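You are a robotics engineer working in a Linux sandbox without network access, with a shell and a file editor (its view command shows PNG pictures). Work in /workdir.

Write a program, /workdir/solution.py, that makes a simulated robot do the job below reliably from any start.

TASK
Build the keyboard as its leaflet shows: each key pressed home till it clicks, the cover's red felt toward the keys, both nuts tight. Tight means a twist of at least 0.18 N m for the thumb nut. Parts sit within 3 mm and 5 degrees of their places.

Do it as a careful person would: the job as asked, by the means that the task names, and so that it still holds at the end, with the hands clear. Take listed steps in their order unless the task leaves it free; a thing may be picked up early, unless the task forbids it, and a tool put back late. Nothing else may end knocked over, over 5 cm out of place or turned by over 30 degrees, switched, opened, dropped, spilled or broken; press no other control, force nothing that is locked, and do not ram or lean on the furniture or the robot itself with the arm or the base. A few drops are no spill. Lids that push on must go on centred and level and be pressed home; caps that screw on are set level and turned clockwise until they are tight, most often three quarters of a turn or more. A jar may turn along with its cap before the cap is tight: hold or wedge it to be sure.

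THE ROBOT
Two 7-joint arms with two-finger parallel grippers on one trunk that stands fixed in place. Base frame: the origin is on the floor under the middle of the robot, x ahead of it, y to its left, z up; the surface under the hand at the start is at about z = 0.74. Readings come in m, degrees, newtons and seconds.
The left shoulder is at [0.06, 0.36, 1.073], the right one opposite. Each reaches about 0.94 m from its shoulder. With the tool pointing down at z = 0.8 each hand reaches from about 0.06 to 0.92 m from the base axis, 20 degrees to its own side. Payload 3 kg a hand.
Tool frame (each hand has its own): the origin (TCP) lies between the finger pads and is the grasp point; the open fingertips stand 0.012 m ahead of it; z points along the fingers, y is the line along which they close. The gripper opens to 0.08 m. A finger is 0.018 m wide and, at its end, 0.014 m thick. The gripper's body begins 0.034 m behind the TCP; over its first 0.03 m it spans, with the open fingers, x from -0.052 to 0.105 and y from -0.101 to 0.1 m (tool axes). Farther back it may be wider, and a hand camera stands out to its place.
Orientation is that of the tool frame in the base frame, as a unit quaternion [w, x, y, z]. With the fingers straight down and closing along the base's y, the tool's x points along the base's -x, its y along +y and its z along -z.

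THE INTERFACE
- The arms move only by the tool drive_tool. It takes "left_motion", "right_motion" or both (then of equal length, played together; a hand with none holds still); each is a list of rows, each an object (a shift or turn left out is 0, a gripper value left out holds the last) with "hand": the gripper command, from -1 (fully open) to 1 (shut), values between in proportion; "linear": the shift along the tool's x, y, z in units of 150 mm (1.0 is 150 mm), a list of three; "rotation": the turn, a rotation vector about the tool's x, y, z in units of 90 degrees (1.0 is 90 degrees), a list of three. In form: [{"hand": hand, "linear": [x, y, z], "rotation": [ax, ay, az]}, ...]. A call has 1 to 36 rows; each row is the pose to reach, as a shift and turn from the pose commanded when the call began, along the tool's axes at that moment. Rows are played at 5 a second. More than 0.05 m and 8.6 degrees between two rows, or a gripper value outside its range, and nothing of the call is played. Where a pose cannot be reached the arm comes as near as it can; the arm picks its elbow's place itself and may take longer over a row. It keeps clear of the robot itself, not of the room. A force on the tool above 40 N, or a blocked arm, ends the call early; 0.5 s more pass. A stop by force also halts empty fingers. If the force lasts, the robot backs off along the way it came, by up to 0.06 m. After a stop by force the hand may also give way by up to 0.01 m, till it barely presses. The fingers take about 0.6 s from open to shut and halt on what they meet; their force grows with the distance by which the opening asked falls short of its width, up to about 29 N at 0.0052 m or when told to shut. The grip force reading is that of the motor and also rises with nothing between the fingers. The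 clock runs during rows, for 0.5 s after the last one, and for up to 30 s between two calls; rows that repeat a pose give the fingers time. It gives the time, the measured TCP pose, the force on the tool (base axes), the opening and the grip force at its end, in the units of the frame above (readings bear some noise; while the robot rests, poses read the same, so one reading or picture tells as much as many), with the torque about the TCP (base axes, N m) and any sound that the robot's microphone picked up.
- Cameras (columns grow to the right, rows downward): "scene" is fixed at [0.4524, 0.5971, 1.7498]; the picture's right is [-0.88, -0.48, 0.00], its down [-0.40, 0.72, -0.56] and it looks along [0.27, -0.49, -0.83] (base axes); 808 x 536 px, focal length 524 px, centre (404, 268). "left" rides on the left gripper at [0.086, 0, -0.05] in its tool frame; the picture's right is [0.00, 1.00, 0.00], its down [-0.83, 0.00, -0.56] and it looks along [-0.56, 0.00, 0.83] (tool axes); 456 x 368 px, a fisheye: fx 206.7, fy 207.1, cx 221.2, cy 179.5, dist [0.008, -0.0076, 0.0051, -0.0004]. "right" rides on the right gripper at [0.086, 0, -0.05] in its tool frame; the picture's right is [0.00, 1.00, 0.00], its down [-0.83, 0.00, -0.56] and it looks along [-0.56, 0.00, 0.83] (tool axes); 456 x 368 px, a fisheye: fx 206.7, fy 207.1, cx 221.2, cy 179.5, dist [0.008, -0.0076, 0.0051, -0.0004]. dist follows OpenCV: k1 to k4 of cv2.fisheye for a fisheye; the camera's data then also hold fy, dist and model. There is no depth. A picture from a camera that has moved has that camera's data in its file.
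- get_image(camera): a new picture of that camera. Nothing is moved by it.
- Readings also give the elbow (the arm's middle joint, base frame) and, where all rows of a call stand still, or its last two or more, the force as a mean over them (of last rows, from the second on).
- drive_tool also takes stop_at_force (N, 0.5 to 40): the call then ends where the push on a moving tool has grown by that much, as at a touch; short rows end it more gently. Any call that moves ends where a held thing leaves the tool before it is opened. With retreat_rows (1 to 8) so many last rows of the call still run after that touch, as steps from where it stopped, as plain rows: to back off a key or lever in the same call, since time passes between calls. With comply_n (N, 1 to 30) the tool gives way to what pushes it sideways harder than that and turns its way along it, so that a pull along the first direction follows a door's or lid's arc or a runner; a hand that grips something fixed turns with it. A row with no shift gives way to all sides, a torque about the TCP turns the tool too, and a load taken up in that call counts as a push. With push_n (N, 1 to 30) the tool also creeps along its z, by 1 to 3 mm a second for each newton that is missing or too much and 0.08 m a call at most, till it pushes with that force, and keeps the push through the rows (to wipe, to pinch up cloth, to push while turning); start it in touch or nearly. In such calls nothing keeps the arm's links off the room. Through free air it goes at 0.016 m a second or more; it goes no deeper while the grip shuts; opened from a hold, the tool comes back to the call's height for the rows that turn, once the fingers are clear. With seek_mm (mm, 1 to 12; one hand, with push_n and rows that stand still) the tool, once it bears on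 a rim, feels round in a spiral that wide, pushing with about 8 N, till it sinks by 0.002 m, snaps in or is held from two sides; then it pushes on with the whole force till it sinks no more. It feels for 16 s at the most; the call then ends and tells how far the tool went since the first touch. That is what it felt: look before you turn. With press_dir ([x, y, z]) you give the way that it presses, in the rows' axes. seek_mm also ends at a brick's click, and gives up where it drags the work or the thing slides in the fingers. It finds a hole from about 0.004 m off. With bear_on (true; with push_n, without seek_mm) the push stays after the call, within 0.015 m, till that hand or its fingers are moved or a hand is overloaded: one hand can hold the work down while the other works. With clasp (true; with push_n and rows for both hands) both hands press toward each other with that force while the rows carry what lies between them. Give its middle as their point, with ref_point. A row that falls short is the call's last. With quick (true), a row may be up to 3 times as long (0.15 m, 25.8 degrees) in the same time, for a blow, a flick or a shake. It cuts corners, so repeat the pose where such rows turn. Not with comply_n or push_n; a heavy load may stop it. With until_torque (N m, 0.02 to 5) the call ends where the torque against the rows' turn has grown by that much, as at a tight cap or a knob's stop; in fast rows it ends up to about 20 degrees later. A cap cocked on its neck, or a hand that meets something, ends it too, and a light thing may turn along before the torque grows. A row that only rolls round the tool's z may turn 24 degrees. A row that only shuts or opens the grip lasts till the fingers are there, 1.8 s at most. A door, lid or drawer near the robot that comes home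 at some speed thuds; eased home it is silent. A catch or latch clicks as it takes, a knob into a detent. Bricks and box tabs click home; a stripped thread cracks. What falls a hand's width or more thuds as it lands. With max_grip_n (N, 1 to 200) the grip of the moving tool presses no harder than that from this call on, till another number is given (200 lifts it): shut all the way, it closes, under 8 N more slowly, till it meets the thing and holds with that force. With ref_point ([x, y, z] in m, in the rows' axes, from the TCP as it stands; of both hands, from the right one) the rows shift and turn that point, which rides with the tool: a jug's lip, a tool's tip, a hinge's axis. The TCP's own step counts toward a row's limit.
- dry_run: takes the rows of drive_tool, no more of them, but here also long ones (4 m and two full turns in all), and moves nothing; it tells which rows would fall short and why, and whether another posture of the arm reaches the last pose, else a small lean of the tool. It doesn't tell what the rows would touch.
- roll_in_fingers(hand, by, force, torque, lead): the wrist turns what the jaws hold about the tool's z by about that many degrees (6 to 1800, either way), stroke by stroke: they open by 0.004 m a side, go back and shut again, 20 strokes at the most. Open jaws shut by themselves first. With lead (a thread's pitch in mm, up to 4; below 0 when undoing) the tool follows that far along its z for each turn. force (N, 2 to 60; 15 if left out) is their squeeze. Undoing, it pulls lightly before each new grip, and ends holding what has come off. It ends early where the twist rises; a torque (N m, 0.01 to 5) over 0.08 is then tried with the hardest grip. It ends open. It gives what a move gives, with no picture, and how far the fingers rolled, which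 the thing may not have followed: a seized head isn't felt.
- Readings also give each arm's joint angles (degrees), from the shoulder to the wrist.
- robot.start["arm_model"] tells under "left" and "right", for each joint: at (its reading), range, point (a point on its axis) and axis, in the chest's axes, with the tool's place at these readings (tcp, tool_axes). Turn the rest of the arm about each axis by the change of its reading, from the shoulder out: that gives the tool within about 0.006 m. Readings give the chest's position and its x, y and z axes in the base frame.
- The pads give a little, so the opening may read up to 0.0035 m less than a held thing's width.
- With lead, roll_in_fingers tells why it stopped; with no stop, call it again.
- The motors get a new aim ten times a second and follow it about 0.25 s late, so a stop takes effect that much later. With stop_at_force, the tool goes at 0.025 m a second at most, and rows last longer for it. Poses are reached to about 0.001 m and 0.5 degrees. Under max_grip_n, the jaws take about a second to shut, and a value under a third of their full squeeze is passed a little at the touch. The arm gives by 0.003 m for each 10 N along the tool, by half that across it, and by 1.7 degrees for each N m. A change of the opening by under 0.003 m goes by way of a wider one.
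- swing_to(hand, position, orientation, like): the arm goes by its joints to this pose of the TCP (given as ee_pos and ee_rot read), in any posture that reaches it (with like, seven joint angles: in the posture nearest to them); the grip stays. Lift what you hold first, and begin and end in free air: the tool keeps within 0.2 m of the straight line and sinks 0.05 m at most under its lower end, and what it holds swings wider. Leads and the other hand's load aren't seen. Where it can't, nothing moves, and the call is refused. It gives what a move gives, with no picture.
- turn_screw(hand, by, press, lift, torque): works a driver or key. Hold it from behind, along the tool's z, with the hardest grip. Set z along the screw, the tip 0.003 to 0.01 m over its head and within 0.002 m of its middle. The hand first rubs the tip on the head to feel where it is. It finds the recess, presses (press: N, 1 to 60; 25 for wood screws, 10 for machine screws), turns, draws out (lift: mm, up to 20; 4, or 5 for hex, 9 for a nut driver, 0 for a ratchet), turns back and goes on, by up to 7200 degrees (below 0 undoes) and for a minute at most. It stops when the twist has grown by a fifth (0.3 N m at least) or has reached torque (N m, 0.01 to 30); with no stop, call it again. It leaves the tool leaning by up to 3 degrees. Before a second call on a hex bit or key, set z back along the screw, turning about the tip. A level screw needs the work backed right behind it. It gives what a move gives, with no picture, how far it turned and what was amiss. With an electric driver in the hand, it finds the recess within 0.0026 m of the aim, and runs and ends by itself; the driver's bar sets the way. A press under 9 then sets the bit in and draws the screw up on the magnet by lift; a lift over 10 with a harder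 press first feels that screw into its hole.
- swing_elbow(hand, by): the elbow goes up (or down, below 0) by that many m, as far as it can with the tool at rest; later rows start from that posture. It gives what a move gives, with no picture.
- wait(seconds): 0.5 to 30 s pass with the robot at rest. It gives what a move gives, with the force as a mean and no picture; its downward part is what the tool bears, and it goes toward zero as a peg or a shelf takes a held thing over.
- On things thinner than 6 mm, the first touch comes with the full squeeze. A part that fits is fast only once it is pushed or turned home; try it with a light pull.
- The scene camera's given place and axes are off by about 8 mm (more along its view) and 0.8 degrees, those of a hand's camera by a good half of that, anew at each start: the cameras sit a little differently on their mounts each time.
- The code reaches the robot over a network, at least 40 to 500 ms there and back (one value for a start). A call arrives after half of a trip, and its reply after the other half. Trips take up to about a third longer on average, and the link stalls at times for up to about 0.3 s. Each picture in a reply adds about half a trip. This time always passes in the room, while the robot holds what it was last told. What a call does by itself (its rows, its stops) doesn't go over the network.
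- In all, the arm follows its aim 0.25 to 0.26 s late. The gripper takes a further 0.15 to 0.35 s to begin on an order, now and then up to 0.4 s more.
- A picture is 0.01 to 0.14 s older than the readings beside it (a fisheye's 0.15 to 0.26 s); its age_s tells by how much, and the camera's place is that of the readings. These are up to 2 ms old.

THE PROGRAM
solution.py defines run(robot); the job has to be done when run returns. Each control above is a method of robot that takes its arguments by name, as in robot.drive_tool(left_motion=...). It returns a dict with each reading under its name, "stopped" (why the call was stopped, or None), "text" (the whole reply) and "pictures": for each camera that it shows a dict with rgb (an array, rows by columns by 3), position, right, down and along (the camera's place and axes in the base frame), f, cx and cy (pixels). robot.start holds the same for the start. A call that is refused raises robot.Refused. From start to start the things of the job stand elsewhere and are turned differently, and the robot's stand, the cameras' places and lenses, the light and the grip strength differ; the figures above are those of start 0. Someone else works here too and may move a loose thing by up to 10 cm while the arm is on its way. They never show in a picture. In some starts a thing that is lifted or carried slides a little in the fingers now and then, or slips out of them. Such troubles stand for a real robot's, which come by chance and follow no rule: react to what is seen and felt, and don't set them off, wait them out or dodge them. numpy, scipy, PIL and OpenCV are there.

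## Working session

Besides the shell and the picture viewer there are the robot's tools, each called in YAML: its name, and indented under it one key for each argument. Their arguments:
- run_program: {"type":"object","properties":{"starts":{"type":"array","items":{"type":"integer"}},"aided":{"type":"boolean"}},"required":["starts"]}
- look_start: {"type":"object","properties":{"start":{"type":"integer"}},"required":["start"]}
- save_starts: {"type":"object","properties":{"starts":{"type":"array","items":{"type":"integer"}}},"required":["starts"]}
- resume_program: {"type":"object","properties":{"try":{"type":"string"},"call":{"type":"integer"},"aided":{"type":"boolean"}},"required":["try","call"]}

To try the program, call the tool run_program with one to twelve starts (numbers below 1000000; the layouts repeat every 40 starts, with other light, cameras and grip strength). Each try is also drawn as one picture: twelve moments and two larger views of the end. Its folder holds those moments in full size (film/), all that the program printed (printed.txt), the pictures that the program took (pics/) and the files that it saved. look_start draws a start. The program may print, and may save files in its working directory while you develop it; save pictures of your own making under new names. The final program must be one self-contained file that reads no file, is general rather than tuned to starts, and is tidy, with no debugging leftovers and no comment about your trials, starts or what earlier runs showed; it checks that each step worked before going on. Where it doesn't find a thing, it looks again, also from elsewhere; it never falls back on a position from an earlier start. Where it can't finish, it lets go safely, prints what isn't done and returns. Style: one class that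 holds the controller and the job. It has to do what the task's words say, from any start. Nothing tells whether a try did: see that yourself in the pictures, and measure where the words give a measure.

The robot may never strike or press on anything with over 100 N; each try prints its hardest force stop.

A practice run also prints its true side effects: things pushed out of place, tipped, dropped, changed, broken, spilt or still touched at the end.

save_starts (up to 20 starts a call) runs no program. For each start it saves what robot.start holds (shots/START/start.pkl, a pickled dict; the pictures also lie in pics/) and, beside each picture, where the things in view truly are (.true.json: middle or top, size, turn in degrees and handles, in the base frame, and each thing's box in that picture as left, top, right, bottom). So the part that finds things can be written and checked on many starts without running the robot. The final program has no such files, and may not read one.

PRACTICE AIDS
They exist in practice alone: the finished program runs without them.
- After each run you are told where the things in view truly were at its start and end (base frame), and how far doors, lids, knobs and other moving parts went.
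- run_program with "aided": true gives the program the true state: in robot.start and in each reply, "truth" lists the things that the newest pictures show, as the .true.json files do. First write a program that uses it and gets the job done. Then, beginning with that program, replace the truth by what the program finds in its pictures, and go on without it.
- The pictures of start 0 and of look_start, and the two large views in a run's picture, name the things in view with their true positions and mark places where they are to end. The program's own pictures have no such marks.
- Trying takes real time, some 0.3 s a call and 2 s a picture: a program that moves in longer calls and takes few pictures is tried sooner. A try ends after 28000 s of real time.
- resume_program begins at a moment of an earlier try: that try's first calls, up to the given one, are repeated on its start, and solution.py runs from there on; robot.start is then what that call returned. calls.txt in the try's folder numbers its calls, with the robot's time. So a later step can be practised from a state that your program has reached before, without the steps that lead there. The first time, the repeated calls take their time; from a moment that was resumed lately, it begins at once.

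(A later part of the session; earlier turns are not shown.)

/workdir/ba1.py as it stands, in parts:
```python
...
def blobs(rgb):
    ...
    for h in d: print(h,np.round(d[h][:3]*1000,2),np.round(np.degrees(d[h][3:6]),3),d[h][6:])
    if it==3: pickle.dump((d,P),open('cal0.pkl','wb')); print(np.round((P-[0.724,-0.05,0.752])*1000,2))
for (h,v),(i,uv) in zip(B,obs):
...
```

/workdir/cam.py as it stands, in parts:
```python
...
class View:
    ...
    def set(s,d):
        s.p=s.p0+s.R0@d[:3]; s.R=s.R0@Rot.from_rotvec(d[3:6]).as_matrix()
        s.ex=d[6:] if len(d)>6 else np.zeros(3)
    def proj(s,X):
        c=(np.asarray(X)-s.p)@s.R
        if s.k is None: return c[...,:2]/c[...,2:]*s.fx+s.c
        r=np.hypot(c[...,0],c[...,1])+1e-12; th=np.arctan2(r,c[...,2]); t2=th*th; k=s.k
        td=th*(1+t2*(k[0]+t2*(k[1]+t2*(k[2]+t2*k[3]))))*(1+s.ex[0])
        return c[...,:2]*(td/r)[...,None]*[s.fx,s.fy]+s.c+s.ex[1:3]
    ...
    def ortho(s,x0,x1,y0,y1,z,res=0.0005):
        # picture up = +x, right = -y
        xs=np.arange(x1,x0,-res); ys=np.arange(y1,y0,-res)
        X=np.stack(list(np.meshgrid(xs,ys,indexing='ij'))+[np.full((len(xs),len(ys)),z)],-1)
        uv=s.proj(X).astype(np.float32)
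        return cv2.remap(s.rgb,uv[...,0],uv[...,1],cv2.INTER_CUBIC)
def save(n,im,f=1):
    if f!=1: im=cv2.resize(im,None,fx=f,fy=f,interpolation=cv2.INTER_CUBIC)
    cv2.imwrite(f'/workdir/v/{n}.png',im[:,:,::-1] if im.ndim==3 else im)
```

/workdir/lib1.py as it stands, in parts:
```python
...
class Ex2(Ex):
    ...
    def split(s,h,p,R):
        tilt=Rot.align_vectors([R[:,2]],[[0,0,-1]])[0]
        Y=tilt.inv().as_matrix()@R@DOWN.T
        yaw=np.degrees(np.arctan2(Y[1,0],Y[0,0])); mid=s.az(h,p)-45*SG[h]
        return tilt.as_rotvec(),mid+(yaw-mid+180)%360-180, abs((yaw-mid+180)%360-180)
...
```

```bash
cd /workdir; for s in 2 4 13 18 28 35; do head -1 runs/005_start$s/printed.txt | cut -c1-250; done; grep "^go" runs/005_start28/printed.txt | cut -c1-260 | awk 'NR%2==0' | head -20; grep "^{" runs/005_start28/printed.txt | cut -c1-900;  python3 -c "
from cam import *
ims=[]
for st in (2,4,13,18,28,35):
    S,T=pickle.load(open(f'runs/005_start{st}/shots.pkl','rb'))
    ims.append(np.hstack([S[i][2]['rgb'] for i in (2,5,6,7)]))
save('a',np.vstack(ims))
"
```

```text
start 1797869567.2880604 posix.uname_result(sysname='Linux', nodename='vm', release='6.18.44-fc-v3296', version='#1 SMP PREEMPT_DYNAMIC @0', machine='x86_64') 2 /workdir/runs/005_start2
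start 1797869594.7468936 posix.uname_result(sysname='Linux', nodename='vm', release='6.18.44-fc-v3296', version='#1 SMP PREEMPT_DYNAMIC @0', machine='x86_64') 2 /workdir/runs/005_start4
start 1797869594.252313 posix.uname_result(sysname='Linux', nodename='vm', release='6.18.44-fc-v3296', version='#1 SMP PREEMPT_DYNAMIC @0', machine='x86_64') 2 /workdir/runs/005_start13
start 1797869565.5423229 posix.uname_result(sysname='Linux', nodename='vm', release='6.18.44-fc-v3296', version='#1 SMP PREEMPT_DYNAMIC @0', machine='x86_64') 2 /workdir/runs/005_start18
start 1797869565.5858219 posix.uname_result(sysname='Linux', nodename='vm', release='6.18.44-fc-v3296', version='#1 SMP PREEMPT_DYNAMIC @0', machine='x86_64') 2 /workdir/runs/005_start28
start 1797869567.8888874 posix.uname_result(sysname='Linux', nodename='vm', release='6.18.44-fc-v3296', version='#1 SMP PREEMPT_DYNAMIC @0', machine='x86_64') 2 /workdir/runs/005_start35
go right [ 0.5  -0.24  0.97] 2 err [-2.9  0.5  0.1] [0. 0. 0.] None 1.6 [3.7, -7.8, 11.7, 143.8, 2.3, 43.8, 13.7] 0.383 60
go right [ 0.7  -0.24  0.97] 4 err [ 2.7 -1.1  0. ] [0. 0. 0.] None 4.6 [2.5, 24.2, 9.0, 100.9, -4.5, 55.3, 13.2] 0.573 56
go right [ 0.72 -0.46  0.97] 4 err [-0.3 -1.6 -0.8] [0. 0. 0.] None 7.8 [-11.6, 26.3, 3.3, 97.3, -1.8, 56.5, -7.7] 0.589 36
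go right [ 0.5  -0.46  0.97] 4 err [1.4 1.7 1.4] [0.  0.  0.1] None 10.8 [-14.2, -7.9, 1.6, 143.9, 0.3, 44.0, -12.8] 0.378 32
go left [0.68 0.   0.9 ] 7 err [-3.6  3.1 -4.3] [0. 0. 0.] None 16.5 [27.6, 39.8, 3.0, 86.4, -2.4, 53.8, 31.4] 0.63 75
go left [0.605 0.093 0.86 ] 4 err [ 1.1  0.4 -0.8] [-0.4  0.1 -0. ] None 21.7 [18.1, 27.3, 8.0, 114.7, -5.2, 38.3, 3.2] 0.519 45
go left [0.84  0.431 0.86 ] 7 err [-1.4 -0.7  0.5] [0.3 0.6 0.1] None 27.0 [-3.3, 59.3, -3.2, 56.9, 2.7, 64.3, -0.8] 0.695 45
go left [0.681 0.359 0.86 ] 3 err [ 3.4 -2.4 -0.9] [ 0.1 -0.  -0. ] None 31.5 [2.2, 29.4, -2.0, 110.7, 1.4, 39.9, -0.6] 0.533 45
go left [0.813 0.126 0.86 ] 6 err [2.1 2.2 3.2] [-0.1 -0.1  0. ] None 36.7 [15.0, 61.4, 3.9, 52.8, -3.6, 65.8, 1.0] 0.7 45
go left [0.42 0.45 1.  ] 8 err [ 1.1 -1.2 -0.4] [ 0.  -0.1  0.1] None 42.3 [-7.0, -25.7, -7.0, 156.1, -4.0, 49.4, -10.5] 0.313 31
go right [ 0.66 -0.04  0.87] 5 err [-0.2  0.7  2.3] [ 0.1 -0.1 -0.3] None 47.9 [1.0, 41.5, 31.9, 95.4, -26.8, 50.8, -36.0] 0.592 7
go right [ 0.785 -0.318  0.86 ] 2 err [1.4 0.  3.3] [ 0.1 -0.3  0.3] None 52.7 [-8.1, 46.5, 14.9, 81.6, -13.3, 53.4, 6.6] 0.638 45
go right [ 0.782 -0.496  0.86 ] 2 err [-0.4  0.4  0.6] [ 0.1 -0.   0.1] None 57.2 [-19.6, 47.8, 11.9, 78.9, -10.7, 54.4, 5.2] 0.647 45
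go right [ 0.702 -0.431  0.86 ] 2 err [3.4 0.4 1.9] [ 0.   0.3 -0.4] None 62.1 [-18.2, 33.6, 13.0, 104.0, -10.4, 43.9, 7.0] 0.558 45
go right [ 0.831 -0.271  0.86 ] 2 err [ 0.2 -1.7 -1. ] [ 0.1 -0.1  0. ] None 66.5 [-2.0, 58.2, 14.4, 60.6, -13.7, 62.5, 5.4] 0.688 45
go right [ 0.613 -0.356  0.86 ] 2 err [2.3 1.3 1.6] [-0.1  0.1  0.3] None 71.6 [-16.1, 20.9, 16.3, 125.9, -10.4, 34.5, 7.2] 0.465 45
{'stopped': None, 'text': 'right hand would fall short: row 1 (row 1: the arm is stretched; short by 0.647 m and 0.0 degrees; no clear posture reaches the last pose from here)', 'right hand would fall short': 'row 1 (row 1: the arm is stretched; short by 0.647 m and 0.0 degrees; no clear posture reaches the last pose from here)', 'truth': [{'name': 'hinge cover', 'centre': [0.705, -0.32, 0.757], 'size': [0.191, 0.048, 0.01], 'yaw': -88.0, 'tilt': 0, 'foot_top_z': [0.752, 0.762]}, {'name': 'white piano key', 'centre': [0.686, 0.239, 0.761], 'size': [0.022, 0.12, 0.018], 'yaw': -79.0, 'tilt': 0, 'foot_top_z': [0.752, 0.77]}, {'name': 'white piano key', 'centre': [0.538, 0.13, 0.759], 'size': [0.022, 0.12, 0.018], 'yaw': -38.0, 'tilt': 10, 'foot_top_z': [0.74, 0.778]}, {'name': 'white piano key', 'centre': [0.825, 0.379, 0.751], 'size': [0.022, 0.12, 0.018], 'yaw': 66.0, 'tilt': 90, 'foot_t
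```

View /workdir/v/a.png

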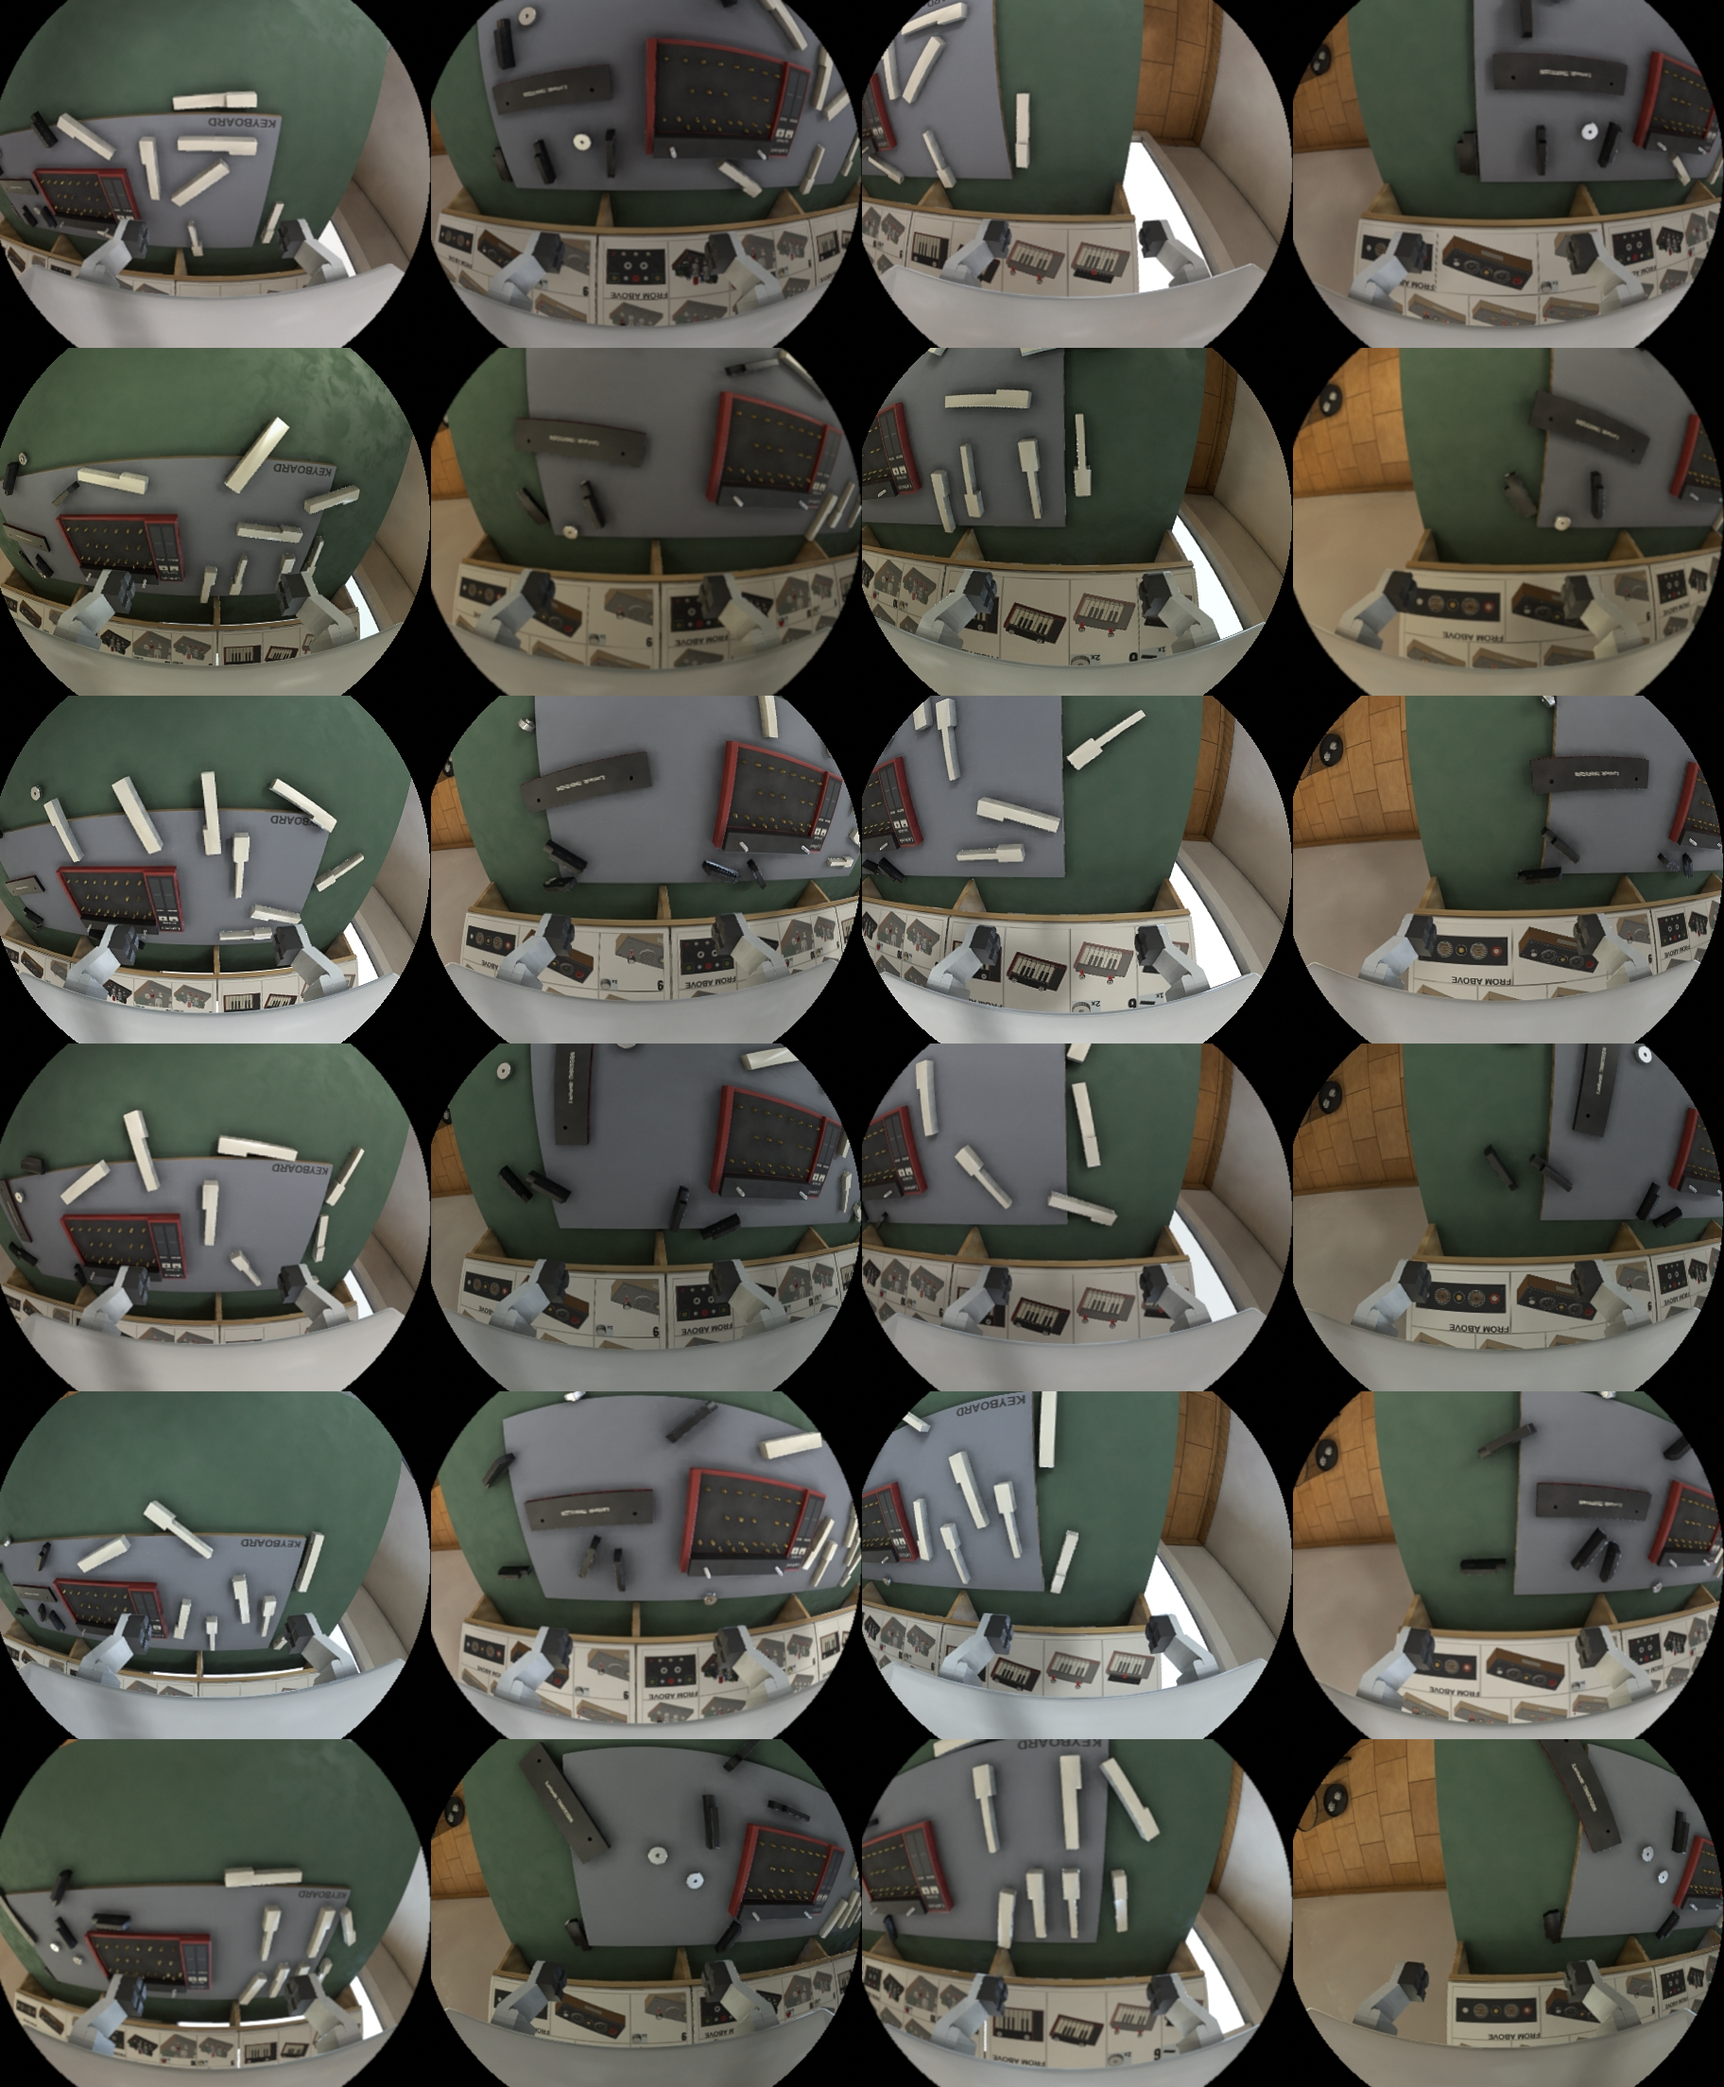

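```bash
cd /workdir; cat > geo1.py <<'E'
exec(open('ba1.py').read().split("BL=")[0])
d,P=pickle.load(open('cal0.pkl','rb'))
y=60.75-23.5*np.arange(8); yb=(y[:-1]-11.75)[[0,1,3,4,5]]
Q=np.array([[-54.2,a,18.2] for a in y]+[[25.8,a,18.2] for a in y+3.125*np.array([1,0,-1,1,0,0,-1,0])]+[[-14.7,a,18.2] for a in yb]+[[37.3,a,18.2] for a in yb])/1000+[0.724,-0.05,0.752]
out=[]
for (h,v) in B:
    b=blobs(v.rgb); dd=d[h][:6].copy()
    for thr in (4,2,1.5):
        v.set(dd); uv=v.proj(Q); D=np.linalg.norm(b[None]-uv[:,None],axis=2); j=D.argmin(1); ok=D.min(1)<thr
        def res(x):
            v.set(x); return (v.proj(Q[ok])-b[j[ok]]).ravel()
        o=least_squares(res,dd,loss='soft_l1',f_scale=.4,x_scale='jac'); dd=o.x
    v.set(dd); out.append((h,v))
pickle.dump(out,open('baseviews.pkl','wb'))
# plane sweep: median over views at several heights
ims=[]
for z in (0.765,0.779,0.789):
    st=np.array([v.ortho(0.634,0.814,-0.19,0.09,z,0.00025).astype(np.float32) for h,v in out[:10]])
    im=np.clip(np.median(st,0)*1.6,0,255).astype(np.uint8).copy()
    for k in range(-140,141,10):
        cv2.line(im,(int((140-k)*4),0),(int((140-k)*4),8),(0,255,255)); 
        if k%20==0: cv2.putText(im,str(k),(int((140-k)*4)-10,22),0,.35,(0,255,255))
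    for k in range(-90,91,10):
        cv2.line(im,(0,(90-k)*4),(8,(90-k)*4),(0,255,255)); cv2.putText(im,str(k),(10,(90-k)*4+4),0,.35,(0,255,255))
    ims.append(im)
save('a',np.vstack(ims))
E
python3 geo1.py
```

```text
(no output)
```

View /workdir/v/a.png

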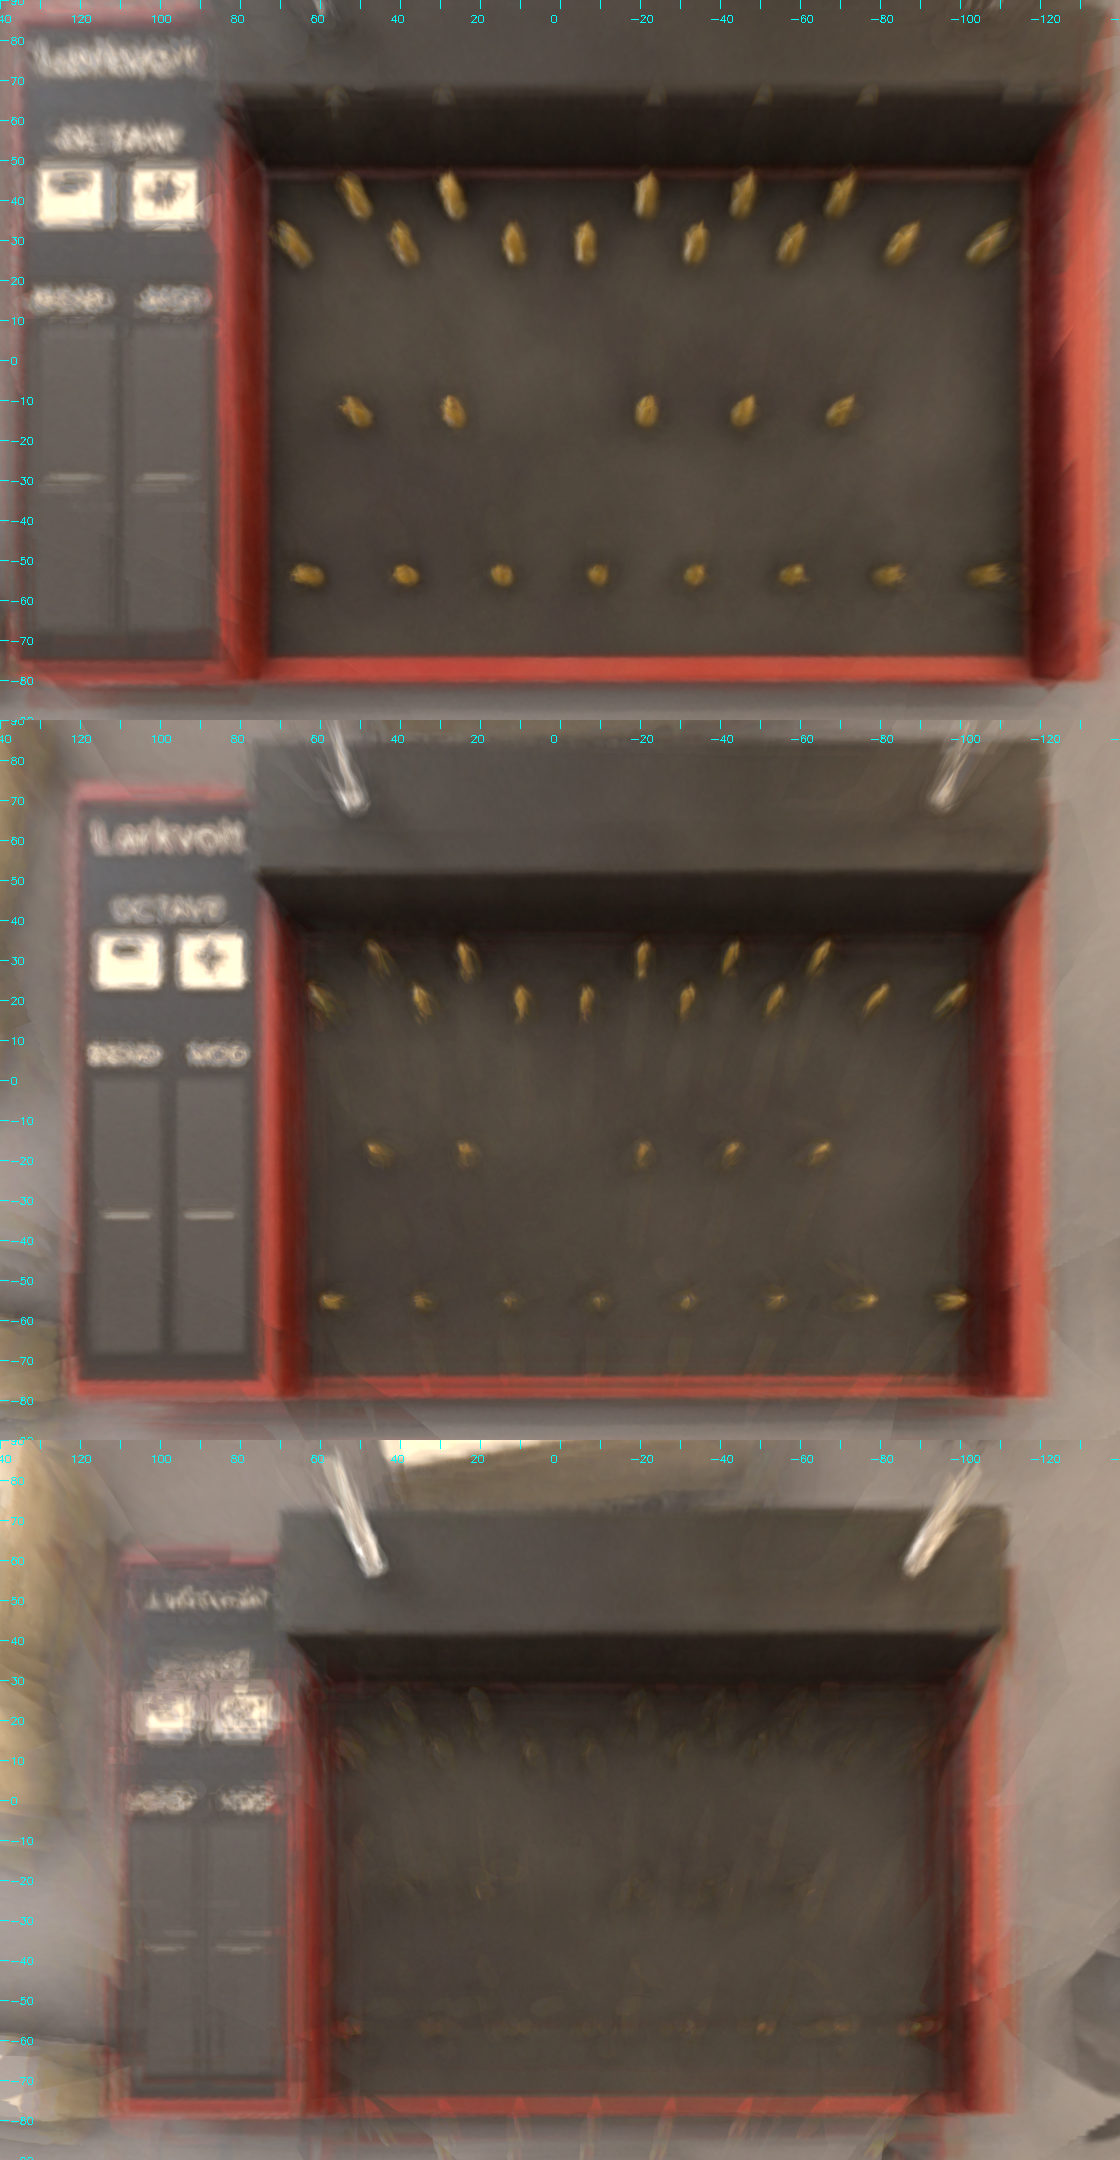

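```bash
cd /workdir; cat > eng.py <<'E'
from types import SimpleNamespace as Record
import cv2, numpy as np
from scipy.spatial import ConvexHull
from scipy.spatial.transform import Rotation
MM=0.001
def unit(v): return v/(np.linalg.norm(v,axis=-1,keepdims=True)+1e-12)
def box(x,y,z): return np.array([(a,b,c) for a in x for b in y for c in z],float)*MM
def drum(x,y,r,z,n=24): 
    a=np.arange(n)*2*np.pi/n
    return np.array([(x+r*np.cos(t),y+r*np.sin(t),c) for t in a for c in z])*MM
def edges(piece):
    hull=ConvexHull(piece); out=[]
    for i,(tri,nb) in enumerate(zip(hull.simplices,hull.neighbors)):
        for k,j in enumerate(nb):
            if j>i and hull.equations[i,:3]@hull.equations[j,:3]<0.9999:
                a,b=piece[np.delete(tri,k)]; out.append((a,b,hull.equations[i,:3],hull.equations[j,:3]))
    return out,np.unique(hull.equations.round(7),axis=0)
def blocked(planes,eye,pts,eps=0.0002):
    hit=np.zeros(len(pts),bool)
    for pl in planes:
        a=pl[:,:3]@eye+pl[:,3]+eps; b=pts@pl[:,:3].T+pl[:,3]+eps
        t=a/np.where(abs(a-b)<1e-12,1e-12,a-b)
        enter=np.where(a>0,np.where(b<0,t,2),0).max(1); leave=np.where((a<=0)&(b>0),t,1).min(1)
        hit|=enter<leave
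    return hit
def measure(views,pieces,lines=(),rng=2.5,minlen=0.004,T=np.eye(4),verbose=True):
    """per-edge displacement"""
    E=[];PL=[]
    for p in pieces:
        e,pl=edges(p);E+=e;PL.append(pl)
    E+=[(np.array(a)*MM,np.array(b)*MM,np.array([0,0,1.]),np.array([0,0,1.])) for a,b in lines]
    for a,b,n1,n2 in E:
        L=np.linalg.norm(b-a)
        if L<minlen: continue
        t=(b-a)/L; pts=a+np.linspace(.1,.9,12)[:,None]*(b-a); M=[];D=[];W=[]
        for v,Tv in views:
            eye=Tv[:3,:3].T@(v.p-Tv[:3,3]); ok=~blocked(PL,eye,pts)
            uv=v.proj(pts@Tv[:3,:3].T+Tv[:3,3]); ok&=(np.linalg.norm(uv-v.c,axis=1)<215)&(uv[:,1]>3)&((uv[:,1]<235)|((abs(uv[:,0]-221)<60)&(uv[:,1]<300)))
            if ok.sum()<4: continue
            p=pts[ok]; m=unit(np.cross(p[0]-eye,t)); px=np.linalg.norm(p-eye,axis=1).mean()/v.fx
            s=np.arange(-rng,rng+.01,0.1)*px
            uv=v.proj((p[:,None]+s[None,:,None]*m)@Tv[:3,:3].T+Tv[:3,3]).astype(np.float32)
            pr=cv2.remap(cv2.GaussianBlur(v.rgb.astype(np.float32),(0,0),.6),uv[...,0],uv[...,1],cv2.INTER_CUBIC).mean(0)
            g=np.linalg.norm(pr[6:]-pr[:-6],axis=1); j=g.argmax()
            if 0<j<len(g)-1 and g[j]>1.5: M.append(m);D.append(s[j+3]);W.append(1/px)
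        if len(M)<2: continue
        M=np.array(M);D=np.array(D);W=np.array(W);w=W.copy()
        for _ in range(8):
            A=(M*w[:,None]); H=A.T@A+np.eye(3)/0.003**2*.09; x=np.linalg.solve(H,A.T@(D*w)); r=(M@x-D)*W; w=W/np.sqrt(1+(r/.3)**2)
        sd=np.sqrt(np.diag(np.linalg.inv(H)))*.3
        f=lambda i:(f'{(a[i]+b[i])/2/MM:7.1f}->{((a[i]+b[i])/2+x[i])/MM:7.2f}({sd[i]/MM:.1f})' if abs(t[i])<.9 else f'[{min(a[i],b[i])/MM:6.1f},{max(a[i],b[i])/MM:6.1f}]      ')
        print(f(0),f(1),f(2),len(M),'%.2f'%np.median(abs(r)))
E
cat > geo2.py <<'E'
from cam import *; from eng import *
V=pickle.load(open('baseviews.pkl','rb')); T=np.eye(4); T[:3,3]=[0.724,-0.05,0.752]
P=[box((-80,80),(-128,128),(0,14)),box((-80,80),(74,128),(0,22)),box((-80,80),(-128,-117),(0,22)),box((47,80),(-117,74),(0,33))]
lines=[((-74,-110,14),(-74,70,14)),((-70,-116,14),(40,-116,14)),((-70,73,14),(40,73,14)),((46,-110,14),(46,70,14)),((-76,78,22),(-76,124,22)),((77,78,22),(77,124,22)),((-70,126,22),(70,126,22)),((-70,77,22),(40,77,22))]
lines+=[((x,y0,22),(x,y1,22)) for x in (26.5,41) for y0,y1 in((81,98),(104,121))]+[((27,y,22),(41,y,22)) for y in (80.5,98.5,103.5,121.5)]
measure([(v,T) for h,v in V],P,lines,rng=3)
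ims=[]
for h,v in [V[i] for i in (0,3,5,9,14,13)]:
    im=cv2.resize(np.clip(v.rgb*1.5,0,255).astype(np.uint8),None,fx=2,fy=2,interpolation=cv2.INTER_CUBIC)
    PL=[edges(p)[1] for p in P]
    for p in P+[drum(63.5,y,2.5,(33,54),4) for y in (49,-92)]:
        for a,b,_,_ in edges(p)[0]:
            q=a+np.linspace(0,1,int(np.linalg.norm(b-a)/.004)+2)[:,None]*(b-a); q=q[~blocked(PL,v.p-T[:3,3],q)]
            for u in v.proj(q+T[:3,3])*2+.5: cv2.circle(im,(int(round(u[0])),int(round(u[1]))),0,(0,255,255))
    ims.append(im[:600])
save('a',np.vstack([np.hstack(ims[i:i+2]) for i in (0,2,4)]))
E
python3 geo2.py
```

```text
  -80.0-> -79.47(0.3) [-128.0, 128.0]           0.0->   2.17(0.4) 2 0.02
  -80.0-> -79.47(0.3)  -128.0->-126.52(0.4) [   0.0,  14.0]       6 0.24
  -80.0-> -79.76(0.3)   128.0-> 127.82(0.5) [   0.0,  14.0]       5 0.14
  -80.0-> -79.99(0.1) [-128.0, 128.0]          14.0->  12.63(0.2) 17 0.24
  -80.0-> -80.00(0.3) [  74.0, 128.0]           0.0->   2.79(0.4) 4 0.14
  -80.0-> -79.73(0.1)    74.0->  74.80(0.2) [   0.0,  22.0]       14 0.34
[ -80.0,  80.0]          74.0->  74.60(0.2)    22.0->  21.68(0.3) 17 0.35
   80.0->  78.78(0.4) [  74.0, 128.0]          22.0->  18.97(0.5) 6 0.23
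  -80.0-> -79.92(0.3)   128.0-> 127.49(0.5) [   0.0,  22.0]       5 0.06
  -80.0-> -80.28(0.1) [  74.0, 128.0]          22.0->  23.84(0.2) 12 0.17
[ -80.0,  80.0]         128.0-> 127.67(0.7)    22.0->  20.92(0.7) 13 0.15
  -80.0-> -79.55(0.3) [-128.0,-117.0]           0.0->   2.29(0.4) 5 0.11
  -80.0-> -79.34(0.3)  -128.0->-126.60(0.4) [   0.0,  22.0]       6 0.17
[ -80.0,  80.0]        -128.0->-126.87(0.2)    22.0->  21.05(0.2) 16 0.35
   80.0->  78.50(1.8) [-128.0,-117.0]          22.0->  21.92(2.0) 3 0.27
  -80.0-> -79.63(0.1)  -117.0->-117.88(0.3) [   0.0,  22.0]       12 0.16
  -80.0-> -79.54(0.1) [-128.0,-117.0]          22.0->  21.73(0.3) 13 0.26
[ -80.0,  80.0]        -117.0->-116.67(0.1)    22.0->  22.38(0.2) 17 0.40
   47.0->  47.89(0.2)  -117.0->-116.70(0.2) [   0.0,  33.0]       13 0.15
[  47.0,  80.0]        -117.0->-116.09(0.2)    33.0->  32.15(0.2) 12 0.22
   80.0->  78.63(0.4) [-117.0,  74.0]          33.0->  32.32(0.4) 15 0.25
   47.0->  47.23(0.2)    74.0->  73.43(0.2) [   0.0,  33.0]       14 0.06
   47.0->  47.90(0.2) [-117.0,  74.0]          33.0->  31.26(0.2) 17 0.15
[  47.0,  80.0]          74.0->  74.06(0.2)    33.0->  31.94(0.2) 12 0.63
  -74.0-> -74.08(0.1) [-110.0,  70.0]          14.0->  13.42(0.1) 17 0.11
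[ -70.0,  40.0]        -116.0->-114.50(0.3)    14.0->  15.75(0.3) 15 0.60
[ -70.0,  40.0]          73.0->  72.15(0.3)    14.0->  15.14(0.5) 16 0.51
   46.0->  45.88(0.2) [-110.0,  70.0]          14.0->  14.95(0.3) 16 0.18
  -76.0-> -75.17(0.1) [  78.0, 124.0]          22.0->  22.64(0.2) 14 0.09
   77.0->  78.41(0.5) [  78.0, 124.0]          22.0->  18.94(0.5) 11 0.17
[ -70.0,  70.0]         126.0-> 125.65(0.2)    22.0->  22.76(0.2) 16 0.19
[ -70.0,  40.0]          77.0->  79.57(0.5)    22.0->  18.39(0.6) 16 1.10
   26.5->  26.90(0.2) [  81.0,  98.0]          22.0->  22.22(0.2) 15 0.22
   26.5->  27.06(0.2) [ 104.0, 121.0]          22.0->  22.19(0.3) 14 0.20
   41.0->  40.86(0.2) [  81.0,  98.0]          22.0->  22.16(0.3) 14 0.16
   41.0->  41.31(0.3) [ 104.0, 121.0]          22.0->  21.72(0.4) 14 0.18
[  27.0,  41.0]          80.5->  82.38(0.2)    22.0->  22.33(0.2) 14 0.25
[  27.0,  41.0]          98.5->  99.61(0.2)    22.0->  22.39(0.2) 14 0.13
[  27.0,  41.0]         103.5-> 104.20(0.2)    22.0->  22.31(0.2) 14 0.19
[  27.0,  41.0]         121.5-> 121.28(0.2)    22.0->  22.64(0.2) 13 0.14
```

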